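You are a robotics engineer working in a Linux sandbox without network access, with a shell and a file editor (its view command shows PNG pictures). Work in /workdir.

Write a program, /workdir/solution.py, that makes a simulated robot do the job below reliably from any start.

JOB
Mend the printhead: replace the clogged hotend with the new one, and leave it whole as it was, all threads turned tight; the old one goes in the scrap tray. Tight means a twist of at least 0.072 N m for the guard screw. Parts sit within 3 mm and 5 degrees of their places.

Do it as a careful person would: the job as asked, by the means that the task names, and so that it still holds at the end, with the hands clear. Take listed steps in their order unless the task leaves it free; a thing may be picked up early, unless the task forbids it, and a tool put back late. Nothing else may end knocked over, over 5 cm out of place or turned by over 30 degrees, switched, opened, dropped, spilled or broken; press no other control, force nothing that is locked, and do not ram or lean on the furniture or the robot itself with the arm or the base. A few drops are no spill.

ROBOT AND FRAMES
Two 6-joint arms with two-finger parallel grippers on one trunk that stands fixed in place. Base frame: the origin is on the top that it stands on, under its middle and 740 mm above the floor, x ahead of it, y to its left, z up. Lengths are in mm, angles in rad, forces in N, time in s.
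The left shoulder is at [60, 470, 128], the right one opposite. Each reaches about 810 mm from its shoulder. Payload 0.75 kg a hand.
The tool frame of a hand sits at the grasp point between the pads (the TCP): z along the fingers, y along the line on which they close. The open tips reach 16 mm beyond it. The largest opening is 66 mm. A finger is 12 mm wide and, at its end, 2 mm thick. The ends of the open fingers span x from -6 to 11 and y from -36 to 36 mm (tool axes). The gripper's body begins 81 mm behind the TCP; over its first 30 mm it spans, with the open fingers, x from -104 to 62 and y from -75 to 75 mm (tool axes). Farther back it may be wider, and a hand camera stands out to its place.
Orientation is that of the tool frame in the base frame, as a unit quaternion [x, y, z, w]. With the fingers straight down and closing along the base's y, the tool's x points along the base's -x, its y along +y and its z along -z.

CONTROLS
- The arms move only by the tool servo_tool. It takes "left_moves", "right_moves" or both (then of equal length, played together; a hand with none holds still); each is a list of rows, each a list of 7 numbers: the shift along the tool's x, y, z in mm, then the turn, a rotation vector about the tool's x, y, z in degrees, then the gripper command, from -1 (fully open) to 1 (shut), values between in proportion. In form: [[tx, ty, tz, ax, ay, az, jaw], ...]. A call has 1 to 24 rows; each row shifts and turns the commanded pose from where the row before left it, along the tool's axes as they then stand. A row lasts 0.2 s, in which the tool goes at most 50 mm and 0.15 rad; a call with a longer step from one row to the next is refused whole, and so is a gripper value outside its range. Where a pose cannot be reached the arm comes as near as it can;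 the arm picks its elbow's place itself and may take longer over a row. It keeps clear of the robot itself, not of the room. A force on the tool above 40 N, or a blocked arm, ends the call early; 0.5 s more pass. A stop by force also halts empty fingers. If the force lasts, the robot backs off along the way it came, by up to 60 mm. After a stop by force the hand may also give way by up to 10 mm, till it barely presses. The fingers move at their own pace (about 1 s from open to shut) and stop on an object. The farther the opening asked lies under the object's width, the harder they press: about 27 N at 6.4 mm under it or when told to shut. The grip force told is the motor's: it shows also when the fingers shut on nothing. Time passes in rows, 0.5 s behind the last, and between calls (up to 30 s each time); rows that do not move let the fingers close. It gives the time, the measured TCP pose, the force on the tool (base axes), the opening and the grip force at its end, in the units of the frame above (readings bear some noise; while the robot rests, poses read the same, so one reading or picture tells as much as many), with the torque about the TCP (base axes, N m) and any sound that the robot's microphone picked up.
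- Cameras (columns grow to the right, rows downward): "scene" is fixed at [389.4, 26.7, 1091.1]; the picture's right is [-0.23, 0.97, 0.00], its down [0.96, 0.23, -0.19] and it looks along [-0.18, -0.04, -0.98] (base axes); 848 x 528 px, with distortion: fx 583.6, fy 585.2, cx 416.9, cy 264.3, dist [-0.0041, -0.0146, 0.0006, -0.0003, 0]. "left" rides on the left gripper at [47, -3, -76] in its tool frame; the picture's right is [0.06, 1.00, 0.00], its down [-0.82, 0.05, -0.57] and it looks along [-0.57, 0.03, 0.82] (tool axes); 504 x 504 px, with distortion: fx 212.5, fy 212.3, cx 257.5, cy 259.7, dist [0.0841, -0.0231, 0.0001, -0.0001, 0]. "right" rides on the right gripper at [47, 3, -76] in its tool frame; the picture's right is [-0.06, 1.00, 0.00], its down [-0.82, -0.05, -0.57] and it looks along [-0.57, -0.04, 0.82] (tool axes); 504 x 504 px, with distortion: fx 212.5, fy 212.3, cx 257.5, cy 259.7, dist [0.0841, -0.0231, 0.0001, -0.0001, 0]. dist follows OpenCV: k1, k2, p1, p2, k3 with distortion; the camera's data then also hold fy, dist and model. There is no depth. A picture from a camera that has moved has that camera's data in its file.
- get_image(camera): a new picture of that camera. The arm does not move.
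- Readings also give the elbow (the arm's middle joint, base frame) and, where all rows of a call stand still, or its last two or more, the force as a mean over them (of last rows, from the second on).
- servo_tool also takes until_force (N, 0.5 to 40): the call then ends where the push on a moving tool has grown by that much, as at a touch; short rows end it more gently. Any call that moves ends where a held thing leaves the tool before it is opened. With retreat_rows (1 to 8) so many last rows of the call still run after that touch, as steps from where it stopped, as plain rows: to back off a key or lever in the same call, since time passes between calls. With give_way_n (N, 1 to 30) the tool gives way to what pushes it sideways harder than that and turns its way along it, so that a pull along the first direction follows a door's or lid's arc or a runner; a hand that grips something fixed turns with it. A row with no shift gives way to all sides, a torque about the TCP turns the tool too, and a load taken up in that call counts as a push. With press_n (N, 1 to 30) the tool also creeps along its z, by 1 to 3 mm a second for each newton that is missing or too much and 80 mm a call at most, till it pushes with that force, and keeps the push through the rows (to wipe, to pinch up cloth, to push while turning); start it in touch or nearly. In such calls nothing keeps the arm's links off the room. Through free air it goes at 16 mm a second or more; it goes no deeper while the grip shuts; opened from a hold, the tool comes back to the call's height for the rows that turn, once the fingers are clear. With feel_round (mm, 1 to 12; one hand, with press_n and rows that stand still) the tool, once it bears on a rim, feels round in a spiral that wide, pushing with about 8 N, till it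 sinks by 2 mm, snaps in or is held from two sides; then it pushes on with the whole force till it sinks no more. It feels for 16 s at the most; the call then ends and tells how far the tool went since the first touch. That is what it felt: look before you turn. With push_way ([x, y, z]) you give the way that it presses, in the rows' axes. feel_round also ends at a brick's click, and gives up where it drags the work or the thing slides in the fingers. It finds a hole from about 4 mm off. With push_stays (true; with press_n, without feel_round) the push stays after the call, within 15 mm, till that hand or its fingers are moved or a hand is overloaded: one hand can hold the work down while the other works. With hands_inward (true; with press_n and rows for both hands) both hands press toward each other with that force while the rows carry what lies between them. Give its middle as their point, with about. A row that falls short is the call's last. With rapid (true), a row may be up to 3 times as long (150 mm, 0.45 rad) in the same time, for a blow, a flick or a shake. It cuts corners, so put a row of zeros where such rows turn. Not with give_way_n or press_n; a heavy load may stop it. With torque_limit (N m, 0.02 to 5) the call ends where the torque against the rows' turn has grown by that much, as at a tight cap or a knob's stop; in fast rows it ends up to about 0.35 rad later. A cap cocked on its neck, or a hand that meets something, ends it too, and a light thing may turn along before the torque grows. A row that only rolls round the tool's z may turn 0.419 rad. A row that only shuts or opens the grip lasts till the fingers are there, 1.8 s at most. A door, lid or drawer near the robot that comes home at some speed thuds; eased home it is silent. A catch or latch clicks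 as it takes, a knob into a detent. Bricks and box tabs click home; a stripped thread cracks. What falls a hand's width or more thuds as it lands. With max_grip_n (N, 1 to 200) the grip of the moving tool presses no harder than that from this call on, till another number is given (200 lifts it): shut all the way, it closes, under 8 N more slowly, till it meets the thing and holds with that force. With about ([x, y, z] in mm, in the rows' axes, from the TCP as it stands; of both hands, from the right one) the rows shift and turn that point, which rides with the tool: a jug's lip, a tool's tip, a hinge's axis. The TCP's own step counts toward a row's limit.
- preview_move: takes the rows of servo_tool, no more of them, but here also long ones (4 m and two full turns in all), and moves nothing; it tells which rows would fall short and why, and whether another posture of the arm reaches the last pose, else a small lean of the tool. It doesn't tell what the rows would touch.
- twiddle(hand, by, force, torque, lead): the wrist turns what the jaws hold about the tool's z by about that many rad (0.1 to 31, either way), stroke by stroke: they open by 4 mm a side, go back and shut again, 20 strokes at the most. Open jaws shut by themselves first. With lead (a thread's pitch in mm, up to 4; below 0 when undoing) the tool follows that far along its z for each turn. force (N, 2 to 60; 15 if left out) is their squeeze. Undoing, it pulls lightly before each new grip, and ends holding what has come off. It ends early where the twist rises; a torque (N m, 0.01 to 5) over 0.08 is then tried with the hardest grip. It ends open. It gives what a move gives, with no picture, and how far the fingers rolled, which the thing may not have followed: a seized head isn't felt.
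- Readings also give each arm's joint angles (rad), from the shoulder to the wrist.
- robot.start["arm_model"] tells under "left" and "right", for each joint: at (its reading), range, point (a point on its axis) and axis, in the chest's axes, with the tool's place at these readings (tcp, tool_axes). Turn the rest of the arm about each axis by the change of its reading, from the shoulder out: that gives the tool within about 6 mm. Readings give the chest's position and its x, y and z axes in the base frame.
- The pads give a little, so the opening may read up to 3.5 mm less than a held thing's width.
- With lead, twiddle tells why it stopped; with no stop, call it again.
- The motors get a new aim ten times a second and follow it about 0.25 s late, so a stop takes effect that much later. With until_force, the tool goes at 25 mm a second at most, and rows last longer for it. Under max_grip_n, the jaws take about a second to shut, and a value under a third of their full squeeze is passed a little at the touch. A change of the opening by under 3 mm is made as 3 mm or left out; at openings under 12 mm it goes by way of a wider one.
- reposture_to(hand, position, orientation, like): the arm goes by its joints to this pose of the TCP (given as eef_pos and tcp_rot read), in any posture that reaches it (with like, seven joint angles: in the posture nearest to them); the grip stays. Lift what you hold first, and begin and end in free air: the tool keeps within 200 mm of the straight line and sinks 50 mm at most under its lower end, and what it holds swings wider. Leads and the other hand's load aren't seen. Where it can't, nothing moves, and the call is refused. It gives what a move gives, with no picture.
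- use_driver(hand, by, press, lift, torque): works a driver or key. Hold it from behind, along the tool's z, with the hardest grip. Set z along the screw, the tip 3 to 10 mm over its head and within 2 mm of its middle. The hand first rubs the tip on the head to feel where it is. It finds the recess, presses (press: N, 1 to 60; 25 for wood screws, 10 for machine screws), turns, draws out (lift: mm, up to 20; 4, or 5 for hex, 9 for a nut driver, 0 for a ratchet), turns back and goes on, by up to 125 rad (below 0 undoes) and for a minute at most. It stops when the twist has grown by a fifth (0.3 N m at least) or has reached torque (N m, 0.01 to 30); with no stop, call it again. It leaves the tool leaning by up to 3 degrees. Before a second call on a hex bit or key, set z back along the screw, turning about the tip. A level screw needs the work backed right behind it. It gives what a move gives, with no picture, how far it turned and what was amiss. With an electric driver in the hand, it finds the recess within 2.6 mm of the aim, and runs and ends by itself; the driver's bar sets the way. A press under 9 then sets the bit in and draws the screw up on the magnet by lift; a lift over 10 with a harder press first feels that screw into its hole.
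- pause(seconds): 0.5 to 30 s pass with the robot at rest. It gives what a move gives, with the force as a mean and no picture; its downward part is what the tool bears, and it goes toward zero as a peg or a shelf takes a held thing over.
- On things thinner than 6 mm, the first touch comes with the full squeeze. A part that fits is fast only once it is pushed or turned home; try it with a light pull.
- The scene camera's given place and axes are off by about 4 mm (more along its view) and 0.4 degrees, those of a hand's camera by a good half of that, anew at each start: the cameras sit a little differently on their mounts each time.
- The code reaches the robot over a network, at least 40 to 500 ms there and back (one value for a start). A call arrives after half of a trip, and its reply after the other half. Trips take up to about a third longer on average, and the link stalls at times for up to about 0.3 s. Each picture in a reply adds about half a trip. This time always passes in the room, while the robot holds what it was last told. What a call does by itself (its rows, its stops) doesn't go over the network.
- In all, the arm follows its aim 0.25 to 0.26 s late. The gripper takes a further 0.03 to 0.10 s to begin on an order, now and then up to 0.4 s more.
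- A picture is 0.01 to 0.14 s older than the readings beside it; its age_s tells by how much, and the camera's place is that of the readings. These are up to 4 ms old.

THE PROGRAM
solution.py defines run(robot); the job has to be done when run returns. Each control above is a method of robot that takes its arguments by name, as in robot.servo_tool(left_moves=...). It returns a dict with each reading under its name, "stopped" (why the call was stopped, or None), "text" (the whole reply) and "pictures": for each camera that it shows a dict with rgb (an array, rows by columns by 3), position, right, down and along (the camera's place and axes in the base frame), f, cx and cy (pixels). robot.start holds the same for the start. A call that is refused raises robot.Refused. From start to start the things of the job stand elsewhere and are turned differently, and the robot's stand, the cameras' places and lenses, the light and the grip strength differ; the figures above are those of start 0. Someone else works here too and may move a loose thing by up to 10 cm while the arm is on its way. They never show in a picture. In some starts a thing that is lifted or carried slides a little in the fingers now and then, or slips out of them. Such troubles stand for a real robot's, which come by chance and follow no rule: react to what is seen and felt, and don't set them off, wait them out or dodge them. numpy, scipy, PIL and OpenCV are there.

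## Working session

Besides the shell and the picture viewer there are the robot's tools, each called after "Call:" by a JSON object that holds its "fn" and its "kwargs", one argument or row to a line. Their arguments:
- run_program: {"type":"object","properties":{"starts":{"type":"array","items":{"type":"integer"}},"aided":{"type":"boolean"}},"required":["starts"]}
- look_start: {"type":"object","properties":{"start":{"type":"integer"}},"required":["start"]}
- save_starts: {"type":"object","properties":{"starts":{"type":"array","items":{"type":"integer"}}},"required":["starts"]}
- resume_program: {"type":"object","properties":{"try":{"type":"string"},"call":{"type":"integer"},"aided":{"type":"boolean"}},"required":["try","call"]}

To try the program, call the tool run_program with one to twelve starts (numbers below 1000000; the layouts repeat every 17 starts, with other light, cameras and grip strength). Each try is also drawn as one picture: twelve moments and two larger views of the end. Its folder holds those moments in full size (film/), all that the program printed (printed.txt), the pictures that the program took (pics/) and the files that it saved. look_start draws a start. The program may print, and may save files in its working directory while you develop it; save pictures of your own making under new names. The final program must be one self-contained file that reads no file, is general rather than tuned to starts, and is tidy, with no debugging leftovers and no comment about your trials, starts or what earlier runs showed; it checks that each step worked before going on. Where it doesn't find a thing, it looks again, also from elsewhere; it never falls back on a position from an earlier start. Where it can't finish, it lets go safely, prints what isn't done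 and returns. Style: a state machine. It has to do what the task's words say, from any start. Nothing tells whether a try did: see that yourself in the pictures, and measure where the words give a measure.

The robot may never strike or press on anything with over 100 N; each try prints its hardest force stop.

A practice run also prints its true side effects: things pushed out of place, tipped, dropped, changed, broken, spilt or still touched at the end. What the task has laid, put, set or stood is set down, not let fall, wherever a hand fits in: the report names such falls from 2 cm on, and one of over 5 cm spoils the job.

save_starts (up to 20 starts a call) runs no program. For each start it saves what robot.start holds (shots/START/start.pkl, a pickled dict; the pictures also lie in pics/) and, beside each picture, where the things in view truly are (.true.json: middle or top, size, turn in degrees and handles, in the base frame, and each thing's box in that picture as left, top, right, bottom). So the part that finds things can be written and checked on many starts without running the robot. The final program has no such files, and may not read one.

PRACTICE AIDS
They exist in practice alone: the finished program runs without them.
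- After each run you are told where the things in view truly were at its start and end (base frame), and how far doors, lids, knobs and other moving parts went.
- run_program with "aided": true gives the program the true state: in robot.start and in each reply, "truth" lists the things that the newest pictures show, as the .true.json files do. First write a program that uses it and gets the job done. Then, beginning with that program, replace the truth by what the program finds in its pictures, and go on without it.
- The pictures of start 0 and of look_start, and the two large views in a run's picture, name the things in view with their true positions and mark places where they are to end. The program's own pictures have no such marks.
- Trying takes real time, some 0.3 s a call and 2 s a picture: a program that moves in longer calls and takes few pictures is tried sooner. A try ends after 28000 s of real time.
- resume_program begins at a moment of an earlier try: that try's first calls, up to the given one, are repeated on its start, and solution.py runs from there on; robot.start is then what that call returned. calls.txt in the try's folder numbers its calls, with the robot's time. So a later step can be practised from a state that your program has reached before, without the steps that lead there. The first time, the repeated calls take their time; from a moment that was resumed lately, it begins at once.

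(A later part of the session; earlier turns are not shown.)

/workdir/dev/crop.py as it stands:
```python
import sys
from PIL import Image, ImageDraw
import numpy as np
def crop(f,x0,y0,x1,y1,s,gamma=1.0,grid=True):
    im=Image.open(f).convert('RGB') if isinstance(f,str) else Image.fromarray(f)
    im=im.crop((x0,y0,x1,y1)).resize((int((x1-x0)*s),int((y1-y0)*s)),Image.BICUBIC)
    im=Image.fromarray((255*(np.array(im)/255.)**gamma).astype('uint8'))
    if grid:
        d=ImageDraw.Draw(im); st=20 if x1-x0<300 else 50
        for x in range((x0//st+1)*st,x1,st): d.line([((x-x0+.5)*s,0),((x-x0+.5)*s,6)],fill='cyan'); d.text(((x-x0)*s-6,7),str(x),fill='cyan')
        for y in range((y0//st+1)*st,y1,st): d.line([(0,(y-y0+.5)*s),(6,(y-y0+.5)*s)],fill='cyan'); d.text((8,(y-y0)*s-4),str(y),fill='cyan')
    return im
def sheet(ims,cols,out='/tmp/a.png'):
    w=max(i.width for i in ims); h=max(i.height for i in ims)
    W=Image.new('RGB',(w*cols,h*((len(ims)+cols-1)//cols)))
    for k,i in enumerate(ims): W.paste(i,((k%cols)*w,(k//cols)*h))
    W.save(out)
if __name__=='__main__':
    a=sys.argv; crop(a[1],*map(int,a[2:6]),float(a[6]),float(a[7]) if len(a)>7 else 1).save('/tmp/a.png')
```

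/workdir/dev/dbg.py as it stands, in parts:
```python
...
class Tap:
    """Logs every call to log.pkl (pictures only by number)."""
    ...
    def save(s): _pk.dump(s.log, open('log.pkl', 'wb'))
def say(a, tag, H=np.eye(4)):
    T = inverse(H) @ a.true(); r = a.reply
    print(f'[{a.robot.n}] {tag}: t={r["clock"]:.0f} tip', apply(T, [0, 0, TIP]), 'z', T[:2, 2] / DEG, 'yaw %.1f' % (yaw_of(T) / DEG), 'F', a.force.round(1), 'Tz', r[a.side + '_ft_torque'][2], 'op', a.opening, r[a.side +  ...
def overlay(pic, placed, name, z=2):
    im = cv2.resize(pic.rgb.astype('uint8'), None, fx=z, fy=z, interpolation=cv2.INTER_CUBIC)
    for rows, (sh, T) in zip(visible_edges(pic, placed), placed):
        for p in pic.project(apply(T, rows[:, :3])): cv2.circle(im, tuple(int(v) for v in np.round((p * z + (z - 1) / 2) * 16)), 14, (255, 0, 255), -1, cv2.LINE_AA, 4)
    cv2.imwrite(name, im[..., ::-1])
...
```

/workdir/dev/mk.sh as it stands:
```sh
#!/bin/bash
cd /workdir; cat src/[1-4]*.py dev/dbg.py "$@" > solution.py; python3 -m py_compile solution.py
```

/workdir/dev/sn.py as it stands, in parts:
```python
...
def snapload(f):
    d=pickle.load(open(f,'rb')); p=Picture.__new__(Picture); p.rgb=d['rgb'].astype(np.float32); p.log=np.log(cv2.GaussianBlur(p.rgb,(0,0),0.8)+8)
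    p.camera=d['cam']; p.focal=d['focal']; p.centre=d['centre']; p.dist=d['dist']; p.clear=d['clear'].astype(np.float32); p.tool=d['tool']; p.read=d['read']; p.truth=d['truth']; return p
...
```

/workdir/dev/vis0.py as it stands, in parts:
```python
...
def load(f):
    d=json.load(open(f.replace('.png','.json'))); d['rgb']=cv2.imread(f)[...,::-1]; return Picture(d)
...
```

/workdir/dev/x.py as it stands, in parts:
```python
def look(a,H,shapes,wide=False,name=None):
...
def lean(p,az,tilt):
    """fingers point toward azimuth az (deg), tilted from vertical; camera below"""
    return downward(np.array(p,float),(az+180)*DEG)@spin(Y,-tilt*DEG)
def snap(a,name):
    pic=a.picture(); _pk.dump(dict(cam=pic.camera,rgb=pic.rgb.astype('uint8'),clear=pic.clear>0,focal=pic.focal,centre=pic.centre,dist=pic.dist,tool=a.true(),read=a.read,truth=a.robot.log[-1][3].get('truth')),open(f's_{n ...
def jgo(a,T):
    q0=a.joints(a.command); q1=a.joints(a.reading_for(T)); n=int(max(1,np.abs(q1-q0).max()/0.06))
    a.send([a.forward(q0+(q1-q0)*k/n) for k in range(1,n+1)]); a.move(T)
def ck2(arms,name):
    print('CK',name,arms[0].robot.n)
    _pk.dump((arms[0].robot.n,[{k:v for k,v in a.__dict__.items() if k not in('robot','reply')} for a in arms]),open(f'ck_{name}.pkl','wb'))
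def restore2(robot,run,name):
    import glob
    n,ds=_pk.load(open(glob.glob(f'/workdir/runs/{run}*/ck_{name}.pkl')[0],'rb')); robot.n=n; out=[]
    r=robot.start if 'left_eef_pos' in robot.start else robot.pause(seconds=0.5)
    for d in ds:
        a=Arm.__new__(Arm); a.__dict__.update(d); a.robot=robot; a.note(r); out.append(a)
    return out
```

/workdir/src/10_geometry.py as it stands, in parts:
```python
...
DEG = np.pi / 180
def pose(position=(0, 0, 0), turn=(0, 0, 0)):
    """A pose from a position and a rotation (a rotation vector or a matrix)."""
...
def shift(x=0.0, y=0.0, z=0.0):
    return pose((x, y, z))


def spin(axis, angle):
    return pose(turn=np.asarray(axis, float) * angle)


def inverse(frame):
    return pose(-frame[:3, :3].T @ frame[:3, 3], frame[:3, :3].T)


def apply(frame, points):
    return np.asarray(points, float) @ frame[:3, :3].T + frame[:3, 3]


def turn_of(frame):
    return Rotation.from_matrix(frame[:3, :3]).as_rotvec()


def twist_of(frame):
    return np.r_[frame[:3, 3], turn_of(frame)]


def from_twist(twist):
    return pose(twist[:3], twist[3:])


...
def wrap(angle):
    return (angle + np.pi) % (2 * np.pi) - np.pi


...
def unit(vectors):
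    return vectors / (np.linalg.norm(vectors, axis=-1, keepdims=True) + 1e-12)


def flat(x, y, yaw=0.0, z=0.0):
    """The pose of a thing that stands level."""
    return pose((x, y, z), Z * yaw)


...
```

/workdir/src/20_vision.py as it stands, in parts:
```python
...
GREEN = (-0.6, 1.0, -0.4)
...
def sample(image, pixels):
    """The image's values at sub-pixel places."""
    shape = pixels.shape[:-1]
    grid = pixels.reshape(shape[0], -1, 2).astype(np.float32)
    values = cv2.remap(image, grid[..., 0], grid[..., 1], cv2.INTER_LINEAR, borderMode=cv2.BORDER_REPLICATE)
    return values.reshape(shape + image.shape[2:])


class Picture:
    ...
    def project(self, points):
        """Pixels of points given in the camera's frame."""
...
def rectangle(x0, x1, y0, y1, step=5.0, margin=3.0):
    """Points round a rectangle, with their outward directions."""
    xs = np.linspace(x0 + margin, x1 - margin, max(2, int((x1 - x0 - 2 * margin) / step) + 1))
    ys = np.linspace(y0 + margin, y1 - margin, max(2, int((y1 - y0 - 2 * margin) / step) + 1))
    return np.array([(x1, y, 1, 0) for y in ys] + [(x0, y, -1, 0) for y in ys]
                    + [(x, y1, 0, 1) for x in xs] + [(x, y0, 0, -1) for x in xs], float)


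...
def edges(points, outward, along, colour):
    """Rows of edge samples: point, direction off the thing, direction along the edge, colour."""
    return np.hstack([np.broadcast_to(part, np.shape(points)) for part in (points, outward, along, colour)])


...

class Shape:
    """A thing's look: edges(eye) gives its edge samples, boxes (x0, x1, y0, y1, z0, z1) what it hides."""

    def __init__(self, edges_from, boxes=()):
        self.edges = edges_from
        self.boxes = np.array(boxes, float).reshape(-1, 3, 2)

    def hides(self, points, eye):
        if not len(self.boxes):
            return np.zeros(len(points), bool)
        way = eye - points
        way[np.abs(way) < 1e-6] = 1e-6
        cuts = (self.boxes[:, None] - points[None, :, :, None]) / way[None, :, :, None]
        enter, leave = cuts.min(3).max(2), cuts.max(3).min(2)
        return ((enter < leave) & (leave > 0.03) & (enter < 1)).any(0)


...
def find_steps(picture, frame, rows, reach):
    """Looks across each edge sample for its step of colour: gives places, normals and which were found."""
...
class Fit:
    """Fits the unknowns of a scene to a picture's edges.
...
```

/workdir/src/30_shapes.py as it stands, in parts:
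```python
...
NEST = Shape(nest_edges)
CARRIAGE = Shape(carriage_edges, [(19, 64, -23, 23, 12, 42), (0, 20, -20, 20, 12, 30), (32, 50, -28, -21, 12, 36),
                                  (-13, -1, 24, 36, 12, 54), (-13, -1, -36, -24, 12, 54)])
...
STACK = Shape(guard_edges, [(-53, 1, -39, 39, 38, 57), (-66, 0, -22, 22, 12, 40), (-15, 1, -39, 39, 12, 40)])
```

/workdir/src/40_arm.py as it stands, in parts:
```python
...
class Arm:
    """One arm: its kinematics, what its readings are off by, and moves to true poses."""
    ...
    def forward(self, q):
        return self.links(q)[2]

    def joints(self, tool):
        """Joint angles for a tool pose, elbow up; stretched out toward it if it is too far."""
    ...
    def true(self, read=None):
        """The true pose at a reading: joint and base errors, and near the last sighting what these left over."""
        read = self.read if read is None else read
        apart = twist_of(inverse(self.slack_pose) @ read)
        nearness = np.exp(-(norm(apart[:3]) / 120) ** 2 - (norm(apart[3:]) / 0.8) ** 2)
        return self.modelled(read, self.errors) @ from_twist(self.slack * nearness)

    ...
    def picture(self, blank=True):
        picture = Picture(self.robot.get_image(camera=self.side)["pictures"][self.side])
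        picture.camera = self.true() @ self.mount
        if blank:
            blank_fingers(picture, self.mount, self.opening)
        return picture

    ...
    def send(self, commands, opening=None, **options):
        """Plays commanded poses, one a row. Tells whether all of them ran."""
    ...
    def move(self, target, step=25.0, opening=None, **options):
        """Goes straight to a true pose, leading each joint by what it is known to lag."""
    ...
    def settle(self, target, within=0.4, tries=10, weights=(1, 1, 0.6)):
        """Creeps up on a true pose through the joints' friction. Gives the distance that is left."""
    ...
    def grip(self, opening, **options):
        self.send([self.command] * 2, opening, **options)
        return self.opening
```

View /tmp/a.png

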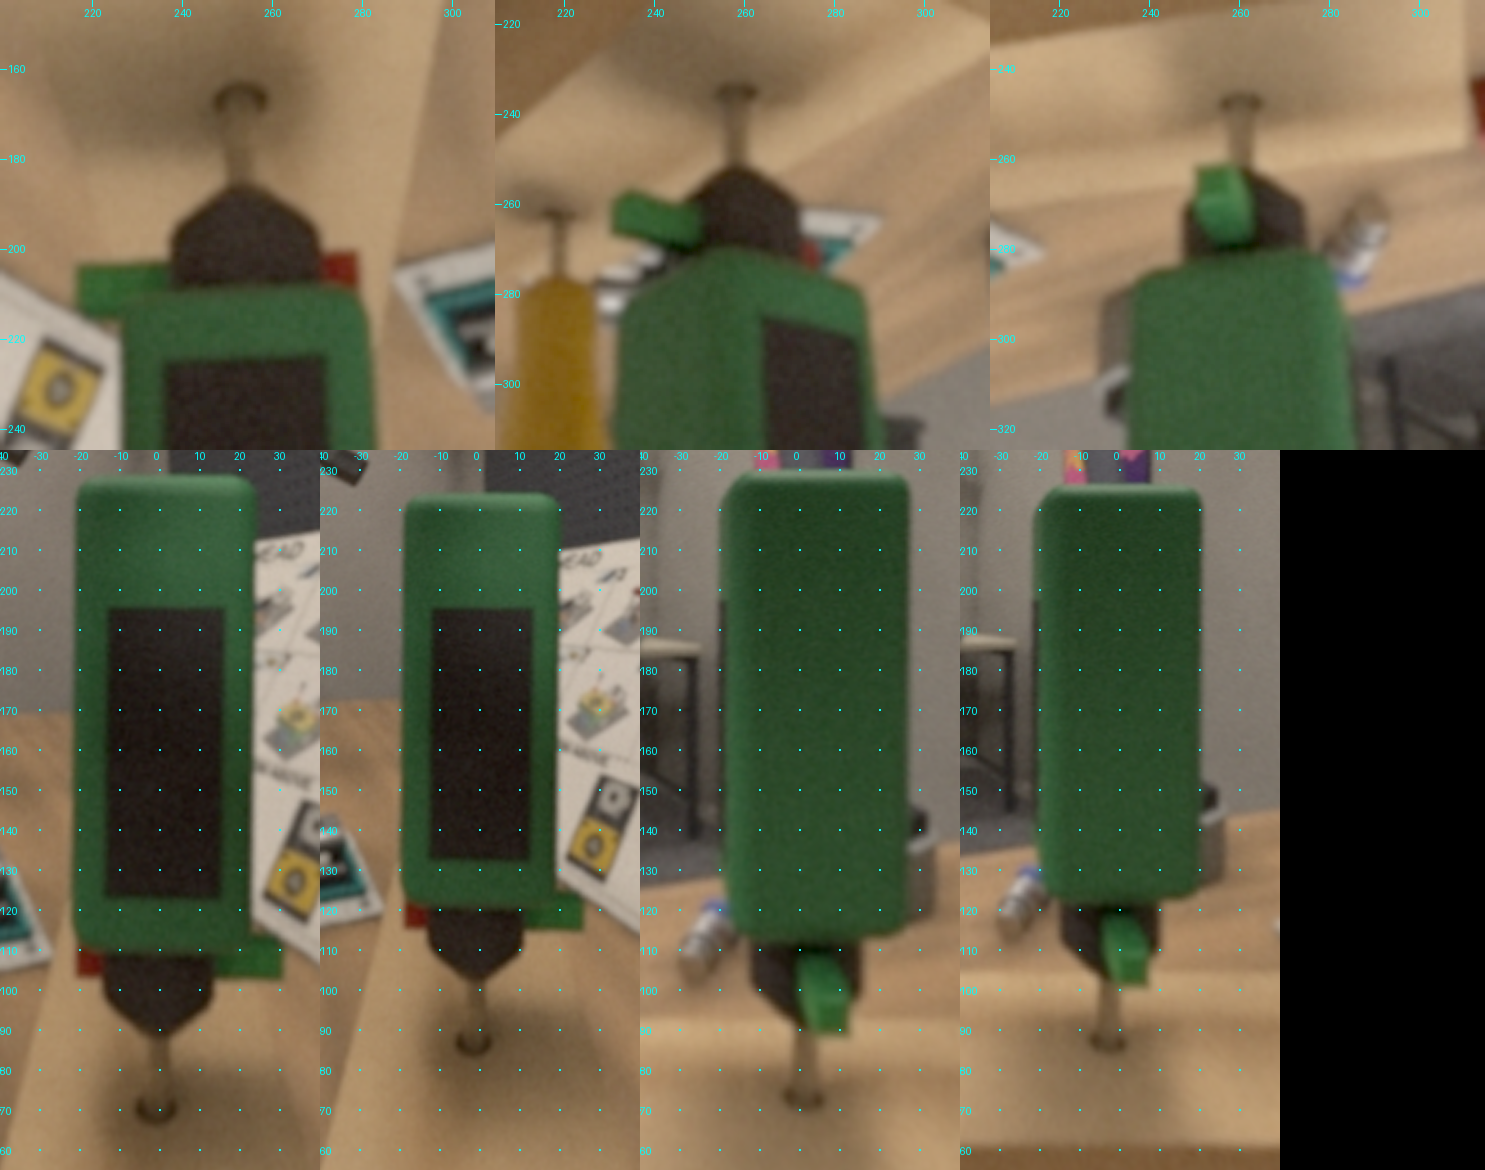

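```bash
cd /workdir && python3 - <<'E'
s=open('src/20_vision.py').read()
s=s.replace('''class Shape:''','''def silhouette(box, radius, eye, colour, step=4.0):
    """The outline, as seen from eye, of a box (x0, x1, y0, y1, z0, z1) whose edges are rounded."""
    core = np.reshape(box, (3, 2)) + (radius, -radius)
    rows = [np.zeros((0, 12))]
    for run, first, second in ((0, 1, 2), (1, 2, 0), (2, 0, 1)):
        low, high = core[run]
        count = int((high - low) / step)
        for a, b in ((0, 0), (0, 1), (1, 0), (1, 1)):
            out_a, out_b = np.eye(3)[first] * (2 * a - 1), np.eye(3)[second] * (2 * b - 1)
            points = np.zeros((count, 3))
            points[:, run] = low + (np.arange(count) + 0.5) * (high - low) / max(count, 1)
            points[:, first], points[:, second] = core[first, a], core[second, b]
            normal = unit(np.cross(np.eye(3)[run], points - eye))
            normal *= np.where(normal @ (out_a + out_b) < 0, -1, 1)[:, None]
            on_rim = (normal @ out_a > -0.03) & (normal @ out_b > -0.03)
            rows.append(edges(points + radius * normal, normal, np.eye(3)[run], colour)[on_rim])
    return np.vstack(rows)


class Shape:''')
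open('src/20_vision.py','w').write(s)
E
cat > /tmp/t.py <<'E'
exec(open('/workdir/dev/sn.py').read()); exec(open('/workdir/dev/dbg.py').read())
from scipy.optimize import minimize
D0=flat(246.5,-191,-21*DEG,6)
pics=[snapload(f'runs/014_start2/s_{k}.pkl') for k in 'bcdef']
def shape(p):
    w,z0,r,pw,p0,p1=p
    def e(eye):
        rows=[silhouette((-w,w,-w,w,z0,220),r,eye,GREEN)]
        if abs(eye[1])>40:
            q=rectangle(-pw,pw,p0,p1,4); y=np.sign(eye[1])*21
            n=np.c_[q[:,2],0*q[:,0],q[:,3]]
            rows.append(edges(np.c_[q[:,0],0*q[:,0]+y,q[:,1]],n,np.cross(n,Y),(0.3,-1,0.2)))
        return rows
    return Shape(e)
p0=np.array([20,116,5,13,127,191.]); fits=[]
for i,pic in enumerate(pics):
    C=inverse(pic.camera)@D0; sh=shape(p0); M=shift(0,0,160)
    sc=lambda x:[(sh,C@M@from_twist(x)@inverse(M))]
    f=Fit(pic,sc,[5,5,5,.04,.04,.08],(8,6,4,3,2,1.5)); print(f.x*_K,f.spread*_K,f.hits,f.shown); fits.append(sc(f.x)[0][1]); overlay(pic,sc(f.x),f'/tmp/o{i}.png')
# joint refinement of shape parameters
from scipy.optimize import least_squares
p=p0.copy()
for it in range(3):
    data=[]
    for pic,T in zip(pics,fits):
        eye=inverse(T)[:3,3]; rows=np.vstack(shape(p).edges(eye)); spot,n,ok=find_steps(pic,T,rows,2); ok&=sample(pic.clear,spot)>.99
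        data.append((rows,spot,n,ok))
    def res(v):
        out=[]
        for k,(pic,T,(rows,spot,n,ok)) in enumerate(zip(pics,fits,data)):
            P=rows[:,:3].copy(); o=rows[:,3:6]; g=rows[:,9]<0; d=v[:6]
            P[g,0]+=np.sign(P[g,0])*d[0]*(abs(rows[g,6])<.5); P[g,1]+=np.sign(P[g,1])*d[0]*(abs(rows[g,7])<.5); P[g&(P[:,2]<125)&(abs(rows[:,8])<.5),2]+=d[1]
            P[g]+=d[2]*(o[g]-np.sign(o[g])*(abs(o[g])>1e-6))
            P[~g,0]+=o[~g,0]*d[3]; P[~g&(o[:,2]<0),2]+=d[4]; P[~g&(o[:,2]>0),2]+=d[5]
            TT=T@shift(0,0,160)@from_twist(v[6+6*k:12+6*k])@shift(0,0,-160)
            out.append((((pic.project(apply(TT,P))-spot)*n).sum(1))[ok]); out.append(twist_of(shift(0,0,-160)@inverse(D0)@pic.camera@TT@shift(0,0,160))/[3,3,3,.02,.02,.04]*.3)
        return np.concatenate(out+[v[:6]*.05])
    r=least_squares(res,np.zeros(36),loss='soft_l1',f_scale=.3); p+=r.x[:6]; fits=[T@shift(0,0,160)@from_twist(r.x[6+6*k:12+6*k])@shift(0,0,-160) for k,T in enumerate(fits)]
    print(p,np.median(abs(r.fun)))
for pic,T in zip(pics,fits): print(twist_of(inverse(D0)@pic.camera@T)*_K)
sheet([crop(f'/tmp/o{i}.png',380,340,640,900,1,.7,False) for i in range(5)],5)
E
python3 /tmp/t.py
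```

```text
[ 0.02 -1.81  2.54  0.95  0.62 -0.  ] [0.21 0.5  0.65 0.44 0.22 0.74] [100] [116]
[-1.23 -4.37 -0.59  0.    0.54  5.37] [0.07 0.49 0.12 0.36 0.14 0.27] [91] [116]
[ 2.62 -1.97 -0.59 -0.21  0.67 -0.03] [0.33 0.42 0.15 0.48 0.43 0.37] [77] [116]
[ 4.01  0.59  0.71 -0.3  -0.03  0.66] [0.91 0.19 0.2  0.22 0.78 0.68] [58] [74]
[ 0.61 -0.65 -0.56  2.5   0.27 -1.23] [0.35 0.45 0.18 0.63 0.16 1.24] [78] [102]
[ 20.5  112.85   6.16  12.68 127.35 190.38] 0.16370012182766563
[ 20.45 112.2    5.44  12.76 126.75 190.18] 0.17536031655148865
[ 20.44 112.33   5.34  12.73 126.88 190.29] 0.17098168937705285
[-1.17 -0.45  0.22 -0.16  0.49  0.09]
[-2.91  0.87 -0.51  0.47  0.6   5.  ]
[-2.83  2.65  0.66  0.67  1.17  0.18]
[-1.44  1.79  1.4   0.1   0.62  0.28]
[-1.4   1.46 -0.65  0.46  0.54  0.42]
```

View /tmp/a.png

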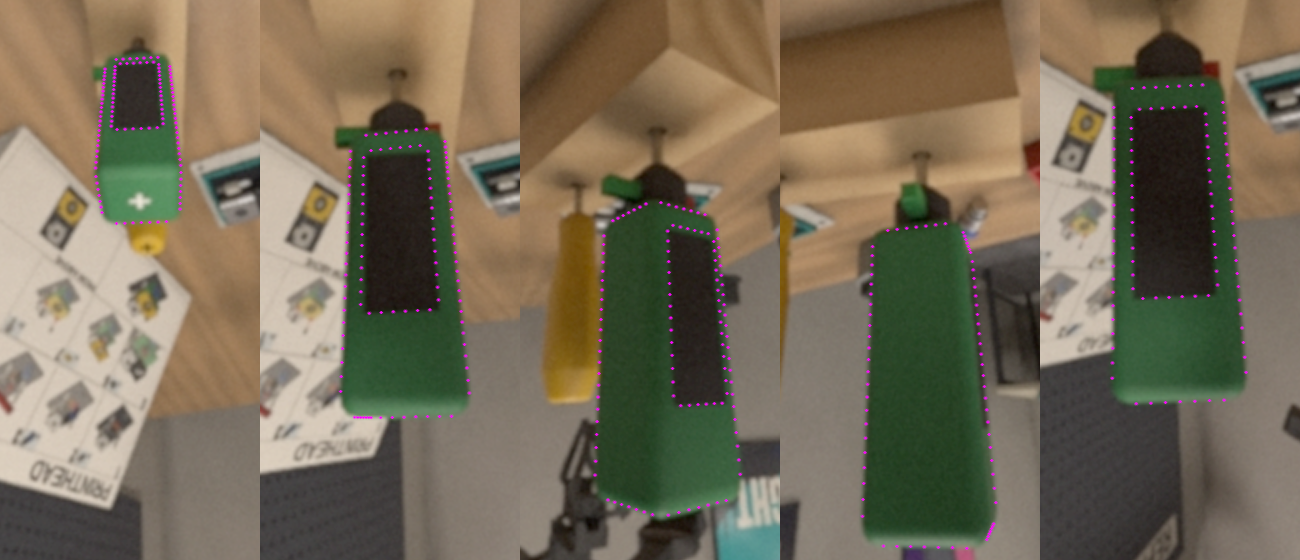

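```bash
cd /workdir && cat >> src/30_shapes.py <<'E'


def driver_edges(eye):
    """The electric driver: its frame lies at the bit's tip, z up its axis, x toward the way bar's green end."""
    rows = [silhouette((-21, 21, -21, 21, 110, 220), 5.5, eye, GREEN)]
    if abs(eye[1]) > 45:
        pad = rectangle(-13, 13, 124.3, 189.6, 4)
        outward = np.c_[pad[:, 2], np.zeros(len(pad)), pad[:, 3]]
        points = np.c_[pad[:, 0], np.full(len(pad), np.sign(eye[1]) * 21.4), pad[:, 1]]
        rows.append(edges(points, outward, np.cross(outward, Y), (0.3, -1.0, 0.2)))
    return rows


DRIVER = Shape(driver_edges, [(-21, 21, -21, 21, 110, 220), (-13, 13, -13, 13, 86, 110)])
E
cat >> dev/x.py <<'E'
_send=Arm.send; GAPS=[]
def _send2(s,*a,**k):
    r=_send(s,*a,**k)
    if r and not k: GAPS.append((s.side,s.joints(s.command),s.joints(s.read),np.r_[s.force,s.reply[s.side+'_ft_torque']],s.read))
    return r
Arm.send=_send2
def locate(pic,shape,T,mid,sigma,reaches=(8,6,4,3,2,1.5),name=None,others=()):
    C=inverse(pic.camera); M=shift(*mid)
    at=lambda x:T@M@from_twist(x)@inverse(M)
    sc=lambda x:[(shape,C@at(x))]+[(s,C@P) for s,P in others]
    f=Fit(pic,sc,sigma,reaches); print('locate',f.x*_K,'+-',f.spread*_K,f.hits,f.shown)
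    if name: overlay(pic,sc(f.x),name)
    return at(f.x)
def dtruth(a):
    for t in a.robot.log[-1][3].get('truth',[]):
        if 'shaft' in t['name']: print('   tip',t['pivot'],t['axis'],'turn',t['now'],end='')
        if 'way bar' in t['name']: print('   bar',t['now'],end='')
        if t['name']=='guard screw': print('   scr',t['centre'],t['yaw'],end='')
    print()
E
cat > dev/e7.py <<'E'
def run(robot):
    robot=Tap(robot); H=flat(188,70); S=[NEST,CARRIAGE,STACK]
    try:
        a,b=restore2(robot,'014','pre')
        D=flat(246.5,-191,-21*DEG,6); sg=[5,5,3,.01,.01,.05]
        D=locate(b.picture(),DRIVER,D,(0,0,160),sg)
        G=lean((0,0,146),90,40)
        b.move(D@G@shift(0,0,-35)); b.settle(D@G@shift(0,0,-35),1)
        D=locate(b.picture(),DRIVER,D,(0,0,160),sg,name='o1.png')
        b.move(D@G); b.settle(D@G,.6); D=locate(snap(b,'open'),DRIVER,D,(0,0,160),sg); say(b,'at')
        b.grip(0); say(b,'grip'); D=locate(snap(b,'shut'),DRIVER,D,(0,0,160),sg,name='o2.png'); dtruth(b)
        held=inverse(b.true())@D; home=b.read
        for z in (20,45,80):
            b.move(shift(0,0,z)@D@inverse(held),10); say(b,'lift'); dtruth(b)
        D2=locate(snap(b,'up'),DRIVER,b.true()@held,(0,0,160),[2,2,3,.03,.03,.02],name='o3.png'); held=inverse(b.true())@D2
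        W=flat(181,40,-12*DEG,80)
        b.move(shift(0,0,30)@W@inverse(held)); b.move(W@inverse(held)); print(b.settle(W@inverse(held))); say(b,'over'); snap(b,'over'); dtruth(b)
        for k,(az,t) in enumerate(((-60,20),(-120,20))):
            jgo(a,lean((181-130*np.cos(az*DEG),40-130*np.sin(az*DEG),130),az,t)); pic=look(a,H,S); snap(a,f'n{k}')
            D3=locate(pic,DRIVER,W,(0,0,160),[4,4,4,.03,.03,.03],name=f'n{k}.png'); print(D3[:3,3],D3[:3,2]); dtruth(a)
        b.held=held; b.home=home; ck2([a,b],'over')
    finally: robot.save(); _pk.dump(GAPS,open('gaps.pkl','wb'))
E
sed -i "s/cv2.imwrite(f's_{name}.png',pic.rgb\[...,::-1\])/cv2.imwrite(f's_{name}.png',pic.rgb[...,::-1].astype('uint8'))/" dev/x.py; dev/mk.sh dev/x.py dev/e7.py
```

```text
(no output)
```

Call:
{"fn": "resume_program", "kwargs": {
  "try": "014_start2",
  "call": 44,
  "aided": true
}}

```text
start 2: the program ran to its end; ended at 109 s after 39 calls; force stops 0; side effects: ph drivers power is still touched; picture: runs/015_start2/film.png
truly, at the start (base frame, mm): new hotend middle [41.0, -123.0, 11.0], turned -133.0 degrees; neck clamp middle [181.0, 70.0, 35.0], turned -90.0 degrees; fan duct middle [162.0, 70.0, 29.0], turned -90.0 degrees; small fan middle [159.0, 70.0, 49.0], turned -90.0 degrees; fan guard middle [162.0, 70.0, 53.0], turned -90.0 degrees; guard screw middle [181.0, 40.0, 54.0], turned -90.0 degrees; clogged hotend middle [156.0, 70.0, 23.0], turned -90.0 degrees; scrap tray top [68.0, -275.0, 4.0], turned -90.0 degrees; electric cross screwdriver middle [247.0, -191.0, 159.0], turned -111.0 degrees; cross screwdriver middle [276.0, -113.0, 101.0], turned -111.0 degrees; way bar (green end pushed in: it drives in; red: o middle [252.0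, -193.0, 108.0], slid to -5.0 (shut -5.0, open 5.0); leaflet middle [482.0, 96.0, 133.0], turned -84.0 degrees; tool block middle [261.0, -151.0, 35.0], turned -111.0 degrees; printhead carriage middle [188.0, 70.0, 30.0], turned -90.0 degrees; scrap tray middle [68.0, -275.0, 13.0], turned -90.0 degrees
truly, at the end (base frame, mm): new hotend middle [41.0, -123.0, 11.0], turned -133.0 degrees; neck clamp middle [181.0, 70.0, 35.0], turned -90.0 degrees; fan duct middle [162.0, 70.0, 29.0], turned -90.0 degrees; small fan middle [159.0, 70.0, 49.0], turned -90.0 degrees; fan guard middle [162.0, 70.0, 53.0], turned -90.0 degrees; guard screw middle [181.0, 100.0, 54.0], turned -90.0 degrees; guard screw middle [181.0, 40.0, 54.0], turned -90.0 degrees; clogged hotend middle [156.0, 70.0, 23.0], turned -90.0 degrees; scrap tray top [68.0, -275.0, 4.0], turned -90.0 degrees; electric cross screwdriver middle [180.0, 37.0, 233.0], turned -101.0 degrees; way bar (green end pushed in: it drives in; red: o middle [185.0, 36.0, 182.0], slid to -5.0 (shut -5.0, open 5.0); electric cross screwdriver shaft middle [180.0, 37.0, 129.0], turned to -0.0 degrees (shut 0.0, open 360.0); printhead carriage middle [188.0, 70.0, 30.0], turned -90.0 degrees; cross screwdriver middle [275.0, -114.0, 101.0], turned -111.0 degrees; leaflet middle [482.0, 96.0, 133.0], turned -84.0 degrees; screw block middle [48.0, 240.0, 7.0], turned -90.0 degrees
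truly, parts that move: way bar (green end pushed in: it drives in; red: o slides from -5 (shut) to 5 (open) mm: -5 at the start, -5 to -5 on the way, -5 at the end; electric cross screwdriver shaft turns from 0 (shut) to 360 (open) degrees: -0 at the start, -0 to -0 on the way, -0 at the end
27 0.11 0.39 0.13 0.87] [99] [104]
locate [-0.01 -1.13 -0.13 -0.26 -0.04  0.11] +- [0.14 0.12 0.07 0.21 0.08 0.56] [99] [104]
locate [ 0.26 -0.9   0.54 -0.03  0.03 -1.34] +- [0.1  0.08 0.06 0.17 0.07 0.41] [73] [91]
[55] at: t=77 tip [ 251.25 -177.9   139.29] z [12.78 34.69] yaw -111.1 F [ 1.5  1.4 -1.6] Tz 0.06 op 66.0 0.0  
[56] grip: t=78 tip [ 251.56 -177.89  139.59] z [12.81 34.7 ] yaw -111.2 F [ 0.3  1.5 -0.7] Tz 0.0 op 41.6 32.7  
locate [-0.09  0.02  0.11 -0.1  -0.11 -0.07] +- [0.13 0.1  0.06 0.19 0.08 0.49] [55] [66]
   scr [181.0, 100.0, 54.0] -90.0   scr [181.0, 40.0, 54.0] -90.0   bar -5.0   tip [246.0, -191.0, 6.0] [0.01, 0.0, 1.0] turn -0.0
[58] lift: t=80 tip [ 250.56 -179.53  152.55] z [12.29 34.08] yaw -111.4 F [ 0.5  1.9 -9.1] Tz -0.11 op 41.6 32.9  
   scr [181.0, 100.0, 54.0] -90.0   scr [181.0, 40.0, 54.0] -90.0   bar -5.0   tip [244.0, -195.0, 19.0] [0.02, 0.01, 1.0] turn -0.0
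[59] lift: t=81 tip [ 251.31 -178.88  180.93] z [12.46 34.21] yaw -110.9 F [  1.2  -0.1 -10.2] Tz 0.05 op 41.6 33.2  
   scr [181.0, 100.0, 54.0] -90.0   scr [181.0, 40.0, 54.0] -90.0   bar -5.0   tip [245.0, -194.0, 48.0] [0.01, 0.01, 1.0] turn -0.0
[60] lift: t=83 tip [ 251.58 -178.91  218.06] z [12.98 34.58] yaw -111.2 F [ 1.5 -0.8 -9.9] Tz 0.06 op 41.6 32.9  
   scr [181.0, 100.0, 54.0] -90.0   scr [181.0, 40.0, 54.0] -90.0   bar -5.0   tip [246.0, -192.0, 85.0] [0.01, 0.0, 1.0] turn -0.0
locate [-0.05 -0.06 -0.04  0.11  0.03 -0.17] +- [0.13 0.11 0.07 0.2  0.09 0.47] [52] [67]
0.5938113673808566
[73] over: t=95 tip [183.03  51.95 212.51] z [ 6.81 36.32] yaw -100.5 F [ 1.8 10.2 -3.4] Tz -0.07 op 41.6 33.1  
   scr [181.0, 100.0, 54.0] -90.0   scr [181.0, 40.0, 54.0] -90.0   bar -5.0   tip [180.0, 38.0, 78.0] [0.0, 0.0, 1.0] turn -0.0
[77] look [ 0.3   1.33 -0.48  0.14 -0.03 -0.05] +- [0.44 0.5  0.38 0.2  0.19 0.13] [69 16 50] [93 16 58]
locate [ 1.5  -5.05  0.41 -0.24  0.35  1.39] +- [0.96 1.12 0.17 0.46 0.71 0.77] [31] [34]
[180.33  34.29  80.42] [0.01 0.   1.  ]
   scr [181.0, 100.0, 54.0] -90.0   scr [181.0, 40.0, 54.0] -90.0   bar -5.0   tip [180.0, 37.0, 78.0] [0.0, 0.0, 1.0] turn -0.0
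[82] look [ 0.26 -0.11  0.38  0.02 -0.12  0.08] +- [0.42 0.51 0.35 0.2  0.2  0.12] [73 16 44] [94 16 55]
locate [-0.18 -2.59  2.16 -1.36  0.06  0.42] +- [0.62 1.72 0.16 0.45 0.63 0.72] [26] [30]
[179.33  33.82  82.2 ] [0.01 0.02 1.  ]
   scr [181.0, 100.0, 54.0] -90.0   scr [181.0, 40.0, 54.0] -90.0   bar -5.0   tip [180.0, 37.0, 80.0] [0.0, 0.0, 1.0] turn -0.0
CK over 83
```

```bash
cd /workdir && python3 - <<'E'
import sys; sys.path.insert(0,'dev')
from crop import *
sheet([crop(f'runs/015_start2/s_{k}.png',0,0,504,504,1,0.7) for k in ('over','n0','n1')],3)
E
python3 - <<'E'
exec(open('/workdir/dev/sn.py').read())
import pickle
s=pickle.load(open('/workdir/shots/2/start.pkl','rb'))
class R: start=s
G=pickle.load(open('/workdir/runs/015_start2/gaps.pkl','rb'))
rows=[]
for side,c,q,w,T in G:
    a=Arm(R,side); F=a.forward(q)
    J=np.column_stack([np.r_[(a.forward(q+d)-F)[:3,3]/1000,F[:3,:3]@turn_of(inverse(F)@a.forward(q+d))] for d in np.eye(6)*1e-5])*1e5
    rows.append((side,wrap(c-q),J.T@w))
for side in ('left','right'):
    g=np.array([r[1] for r in rows if r[0]==side]); t=np.array([r[2] for r in rows if r[0]==side])
    print(side,len(g))
    for j in range(6):
        k,b=np.polyfit(g[:,j],t[:,j],1); print(j,'kp %.1f off %.2f resid %.3f gap range %.1f %.1f'%(k,b,np.std(t[:,j]-k*g[:,j]-b),g[:,j].min()*1e3,g[:,j].max()*1e3))
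E
```

```text
left 4
0 kp 388.6 off 1.71 resid 0.134 gap range -4.1 -1.6
1 kp -362.1 off 3.67 resid 0.149 gap range 8.2 12.8
2 kp -375.5 off -1.28 resid 0.689 gap range -11.9 1.3
3 kp 15.3 off -0.17 resid 0.011 gap range 2.8 15.2
4 kp 262.2 off 0.90 resid 0.572 gap range -6.0 2.2
5 kp 0.3 off 0.09 resid 0.009 gap range -15.7 0.7
right 24
0 kp -33.9 off 0.05 resid 0.359 gap range -9.9 8.3
1 kp -76.2 off 1.16 resid 1.152 gap range -23.5 13.6
2 kp -248.9 off -1.23 resid 1.038 gap range -24.3 4.6
3 kp 0.6 off -0.09 resid 0.235 gap range -11.1 23.0
4 kp 8.5 off 0.28 resid 1.185 gap range -14.6 5.3
5 kp 1.8 off -0.02 resid 0.064 gap range -14.8 14.0
```

View /tmp/a.png

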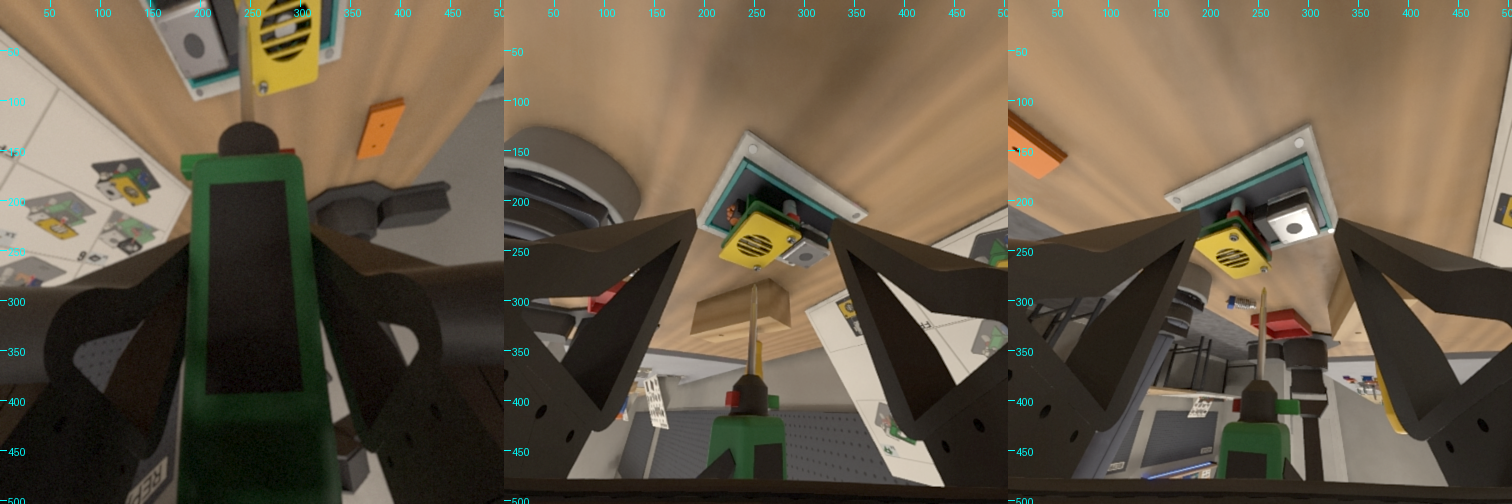

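```bash
cd /workdir && cat > dev/e8.py <<'E'
def run(robot):
    robot=Tap(robot); H=flat(188,70); S=[NEST,CARRIAGE,STACK]
    try:
        a,b=restore2(robot,'015','over'); a.picture(); held=b.held
        for z in (66,60):
            W=flat(182,42.5,-12*DEG,z); b.move(W@inverse(held),5); print(b.settle(W@inverse(held))); dtruth(b)
        snap(b,'at'); snap(a,'n'); ck2([a,b],'at')
        def st(): 
            T=b.true()@held; print('   est tip',T[:3,3],T[:2,2]/DEG,'F',b.force,'gap',wrap(b.joints(b.command)-b.joints(b.read))*1e3,b.reply.get('sound'),b.reply['stopped'],'t',b.reply['clock']); dtruth(b)
        st()
        for k in range(14):
            b.send([shift(0,0,-2)@b.command]); st()
        b.send([shift(0,0,40)@b.command]); st()
    finally: robot.save(); _pk.dump(GAPS,open('gaps.pkl','wb'))
E
dev/mk.sh dev/x.py dev/e8.py
```

```text
(no output)
```

Call:
{"fn": "resume_program", "kwargs": {
  "try": "015_start2",
  "call": 83,
  "aided": true
}}

```text
start 2: the program ran to its end; ended at 137 s after 35 calls; force stops 0; side effects: ph drivers power is still touched; picture: runs/016_start2/film.png
truly, at the start (base frame, mm): new hotend middle [41.0, -123.0, 11.0], turned -133.0 degrees; neck clamp middle [181.0, 70.0, 35.0], turned -90.0 degrees; fan duct middle [162.0, 70.0, 29.0], turned -90.0 degrees; small fan middle [159.0, 70.0, 49.0], turned -90.0 degrees; fan guard middle [162.0, 70.0, 53.0], turned -90.0 degrees; guard screw middle [181.0, 40.0, 54.0], turned -90.0 degrees; clogged hotend middle [156.0, 70.0, 23.0], turned -90.0 degrees; scrap tray top [68.0, -275.0, 4.0], turned -90.0 degrees; electric cross screwdriver middle [247.0, -191.0, 159.0], turned -111.0 degrees; cross screwdriver middle [276.0, -113.0, 101.0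], turned -111.0 degrees; way bar (green end pushed in: it drives in; red: o middle [252.0, -193.0, 108.0], slid to -5.0 (shut -5.0, open 5.0); leaflet middle [482.0, 96.0, 133.0], turned -84.0 degrees; tool block middle [261.0, -151.0, 35.0], turned -111.0 degrees; printhead carriage middle [188.0, 70.0, 30.0], turned -90.0 degrees; scrap tray middle [68.0, -275.0, 13.0], turned -90.0 degrees
truly, at the end (base frame, mm): new hotend middle [41.0, -123.0, 11.0], turned -133.0 degrees; neck clamp middle [181.0, 70.0, 35.0], turned -90.0 degrees; fan duct middle [162.0, 70.0, 29.0], turned -90.0 degrees; small fan middle [159.0, 70.0, 49.0], turned -90.0 degrees; fan guard middle [162.0, 70.0, 54.0], turned -90.0 degrees; guard screw middle [181.0, 100.0, 54.0], turned -89.0 degrees; guard screw middle [181.0, 40.0, 58.0], turned 32.0 degrees; clogged hotend middle [156.0, 69.0, 23.0], turned -90.0 degrees; scrap tray top [68.0, -275.0, 4.0], turned -90.0 degrees; electric cross screwdriver middle [180.0, 43.0, 219.0], turned -100.0 degrees; way bar (green end pushed in: it drives in; red: o middle [185.0, 39.0, 169.0], slid to -5.0 (shut -5.0, open 5.0); electric cross screwdriver shaft middle [180.0, 37.0, 115.0], turned to 2633.7 degrees (shut 0.0, open 360.0); printhead carriage middle [188.0, 70.0, 30.0], turned -90.0 degrees; cross screwdriver middle [275.0, -114.0, 101.0], turned -111.0 degrees; leaflet middle [482.0, 96.0, 133.0], turned -84.0 degrees; screw block middle [48.0, 240.0, 7.0], turned -90.0 degrees
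truly, parts that move: way bar (green end pushed in: it drives in; red: o slides from -5 (shut) to 5 (open) mm: -5 at the start, -5 to -5 on the way, -5 at the end; electric cross screwdriver shaft turns from 0 (shut) to 360 (open) degrees: -0 at the start, -0 to 2633.7 on the way, 2633.7 at the end
r [181.0, 100.0, 54.0] -89.0   scr [181.0, 40.0, 54.0] -90.0   bar -5.0   tip [181.0, 40.0, 59.0] [0.0, 0.03, 1.0] turn -0.0
   est tip [183.02  49.14  59.41] [-0.29 -1.17] F [0.8 2.4 7.8] gap [ -5.82   9.28   8.32  25.37 -14.94 -18.5 ] None None t 130.3
   scr [181.0, 100.0, 54.0] -89.0   scr [181.0, 40.0, 54.0] -90.0   bar -5.0   tip [181.0, 40.0, 58.0] [0.0, 0.03, 1.0] turn -0.0
   est tip [183.14  50.67  58.2 ] [-0.32 -1.53] F [-0.5  0.   8.5] gap [ -5.89  10.4    6.61  24.3   -8.1  -18.21] None None t 131.1
   scr [181.0, 100.0, 54.0] -89.0   scr [181.0, 40.0, 54.0] -50.0   bar -5.0   tip [181.0, 40.0, 58.0] [0.0, 0.04, 1.0] turn 56.3
   est tip [183.35  52.6   58.49] [-0.36 -1.89] F [-0.1  2.1  8.5] gap [ -5.95  11.24  10.38  23.52  -6.46 -18.28] None None t 131.9
   scr [181.0, 100.0, 54.0] -89.0   scr [181.0, 40.0, 54.0] 86.0   bar -5.0   tip [181.0, 40.0, 58.0] [0.0, 0.05, 1.0] turn 191.0
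   est tip [183.79  54.5   58.89] [-0.49 -2.31] F [-0.2  2.3 10.9] gap [ -6.47  13.33  12.1   25.22  -2.49 -20.24] None None t 132.7
   scr [181.0, 100.0, 54.0] -89.0   scr [181.0, 40.0, 54.0] -46.0   bar -5.0   tip [181.0, 40.0, 58.0] [0.0, 0.05, 1.0] turn 418.6
   est tip [184.    56.13  59.3 ] [-0.52 -2.67] F [-0.7  3.7 11.7] gap [ -6.36  15.2   14.77  24.21  -0.79 -19.99] None None t 133.4
   scr [181.0, 100.0, 54.0] -89.0   scr [181.0, 40.0, 55.0] -80.0   bar -5.0   tip [181.0, 40.0, 59.0] [0.01, 0.06, 1.0] turn 744.7
   est tip [184.64  58.86  60.12] [-0.57 -3.18] F [ 0.9  4.3 13. ] gap [ -5.53  15.8   19.27  21.48   2.92 -17.87] None None t 134.2
   scr [181.0, 100.0, 54.0] -89.0   scr [181.0, 40.0, 56.0] -8.0   bar -5.0   tip [181.0, 40.0, 60.0] [0.01, 0.07, 1.0] turn 1175.6
   est tip [184.68  60.65  61.24] [-0.65 -3.6 ] F [ 0.7  5.1 12.4] gap [ -7.28  18.93  21.96  27.13   4.89 -26.7 ] None None t 135.0
   scr [181.0, 100.0, 54.0] -89.0   scr [181.0, 40.0, 57.0] 172.0   bar -5.0   tip [181.0, 40.0, 61.0] [0.01, 0.07, 1.0] turn 1714.5
   est tip [185.    61.89  62.27] [-0.74 -3.96] F [ 0.9  4.2 13.6] gap [ -6.39  22.54  24.22  23.05   5.28 -20.72] None None t 135.8
   scr [181.0, 100.0, 54.0] -89.0   scr [181.0, 40.0, 58.0] 37.0   bar -5.0   tip [181.0, 41.0, 62.0] [0.01, 0.08, 1.0] turn 2299.1
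   est tip [181.37  42.17  66.84] [-0.15  0.49] F [-2.  -9.2 -7.1] gap [ -6.89  -4.   -23.89  22.01   1.5   -7.6 ] None None t 136.6
   scr [181.0, 100.0, 54.0] -89.0   scr [181.0, 40.0, 58.0] 32.0   bar -5.0   tip [180.0, 35.0, 66.0] [0.0, 0.05, 1.0] turn 2633.7
```

```bash
cd /workdir && head -22 runs/016*/printed.txt
```

```text
1.0426010410027886
   scr [181.0, 100.0, 54.0] -90.0   scr [181.0, 40.0, 54.0] -90.0   bar -5.0   tip [182.0, 40.0, 63.0] [-0.01, 0.0, 1.0] turn -0.0
0.31808188366339013
   scr [181.0, 100.0, 54.0] -89.0   scr [181.0, 40.0, 54.0] -90.0   bar -5.0   tip [181.0, 40.0, 59.0] [0.0, 0.0, 1.0] turn -0.0
CK at 103
   est tip [181.59  42.05  59.72] [0.08 0.1 ] F [ -2.1 -11.9  -5.7] gap [ -3.7    3.34 -19.95  17.9   -4.12  -9.45] None None t 124.5
   scr [181.0, 100.0, 54.0] -89.0   scr [181.0, 40.0, 54.0] -90.0   bar -5.0   tip [181.0, 40.0, 59.0] [0.0, 0.0, 1.0] turn -0.0
   est tip [181.56  42.    59.71] [-0.02  0.16] F [-1.1 -9.8 -2.3] gap [ -5.     4.23 -14.09  21.62 -11.38 -11.91] None None t 125.6
   scr [181.0, 100.0, 54.0] -89.0   scr [181.0, 40.0, 54.0] -90.0   bar -5.0   tip [181.0, 40.0, 59.0] [0.0, 0.0, 1.0] turn -0.0
   est tip [181.56  42.09  59.61] [-0.02  0.16] F [-2.  -5.6  0.8] gap [ -5.06   5.1   -8.82  22.23 -17.5  -12.69] None None t 126.4
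   scr [181.0, 100.0, 54.0] -89.0   scr [181.0, 40.0, 54.0] -90.0   bar -5.0   tip [181.0, 40.0, 59.0] [0.0, 0.0, 1.0] turn -0.0
   est tip [181.89  43.85  59.58] [-0.03 -0.17] F [-0.3 -4.6  2.5] gap [ -4.8    5.59  -5.28  21.88 -15.82 -14.03] None None t 127.1
   scr [181.0, 100.0, 54.0] -89.0   scr [181.0, 40.0, 54.0] -90.0   bar -5.0   tip [181.0, 40.0, 59.0] [0.0, 0.01, 1.0] turn -0.0
   est tip [182.3   45.12  59.57] [-0.07 -0.35] F [-0.5 -1.2  4.5] gap [ -4.13   5.4    0.31  20.14 -18.11 -11.28] None None t 127.9
   scr [181.0, 100.0, 54.0] -89.0   scr [181.0, 40.0, 54.0] -90.0   bar -5.0   tip [181.0, 40.0, 59.0] [0.0, 0.02, 1.0] turn -0.0
   est tip [182.58  47.04  59.44] [-0.16 -0.75] F [0.9 0.7 4.9] gap [ -5.19   6.68   1.78  23.06 -13.58 -15.75] None None t 128.7
   scr [181.0, 100.0, 54.0] -89.0   scr [181.0, 40.0, 54.0] -90.0   bar -5.0   tip [181.0, 40.0, 59.0] [0.0, 0.02, 1.0] turn -0.0
   est tip [182.57  48.01  59.33] [-0.16 -0.93] F [ 0.6 -0.8  6.1] gap [ -5.6    7.64   5.53  24.27 -15.17 -18.78] None None t 129.5
   scr [181.0, 100.0, 54.0] -89.0   scr [181.0, 40.0, 54.0] -90.0   bar -5.0   tip [181.0, 40.0, 59.0] [0.0, 0.03, 1.0] turn -0.0
   est tip [183.02  49.14  59.41] [-0.29 -1.17] F [0.8 2.4 7.8] gap [ -5.82   9.28   8.32  25.37 -14.94 -18.5 ] None None t 130.3
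   scr [181.0, 100.0, 54.0] -89.0   scr [181.0, 40.0, 54.0] -90.0   bar -5.0   tip [181.0, 40.0, 58.0] [0.0, 0.03, 1.0] turn -0.0
   est tip [183.14  50.67  58.2 ] [-0.32 -1.53] F [-0.5  0.   8.5] gap [ -5.89  10.4    6.61  24.3   -8.1  -18.21] None None t 131.1
```

```bash
cd /workdir
cat > dev/e9.py <<'E'
def run(robot):
    robot=Tap(robot); H=flat(188,70); S=[NEST,CARRIAGE,STACK]
    try:
        a,b=restore2(robot,'015','over'); held=b.held
        W=flat(181,40,-12*DEG,100); b.move(W@inverse(held)); D=b.true()@held
        N=pose((4,-5,109))@lean((0,0,0),-90,70)@spin(Z,-11*DEG)@shift(-3.8,0,-16)
        jgo(a,D@N@shift(0,0,-60)); say(a,'pre'); print(a.joints(a.read))
        D=locate(snap(a,'p'),DRIVER,D,(0,0,160),[5,5,5,.03,.03,.03],name='o1.png')
        a.move(D@N@shift(0,0,-30)); a.settle(D@N@shift(0,0,-30),.8)
        D=locate(snap(a,'q'),DRIVER,D,(0,0,160),[2,2,2,.02,.02,.02],name='o2.png')
        a.move(D@N); a.settle(D@N,.8); snap(a,'r'); dtruth(a); ck2([a,b],'bar')
        for f in (4,8,15,200):
            a.grip(0,max_grip_n=f); say(a,'squeeze'); dtruth(a)
            if a.opening<46: break
        snap(a,'s'); a.grip(66,max_grip_n=200); snap(a,'t'); dtruth(a); a.move(D@N@shift(0,0,-60))
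        D2=locate(snap(b,'up'),DRIVER,b.true()@held,(0,0,160),[2,2,3,.03,.03,.02],name='o3.png'); b.held=inverse(b.true())@D2
        jgo(a,lean((181+130*.5,40+130*.87,130),-120,20)); ck2([a,b],'sw')
    finally: robot.save(); _pk.dump(GAPS,open('gaps.pkl','wb'))
E
dev/mk.sh dev/x.py dev/e9.py
```

```text
(no output)
```

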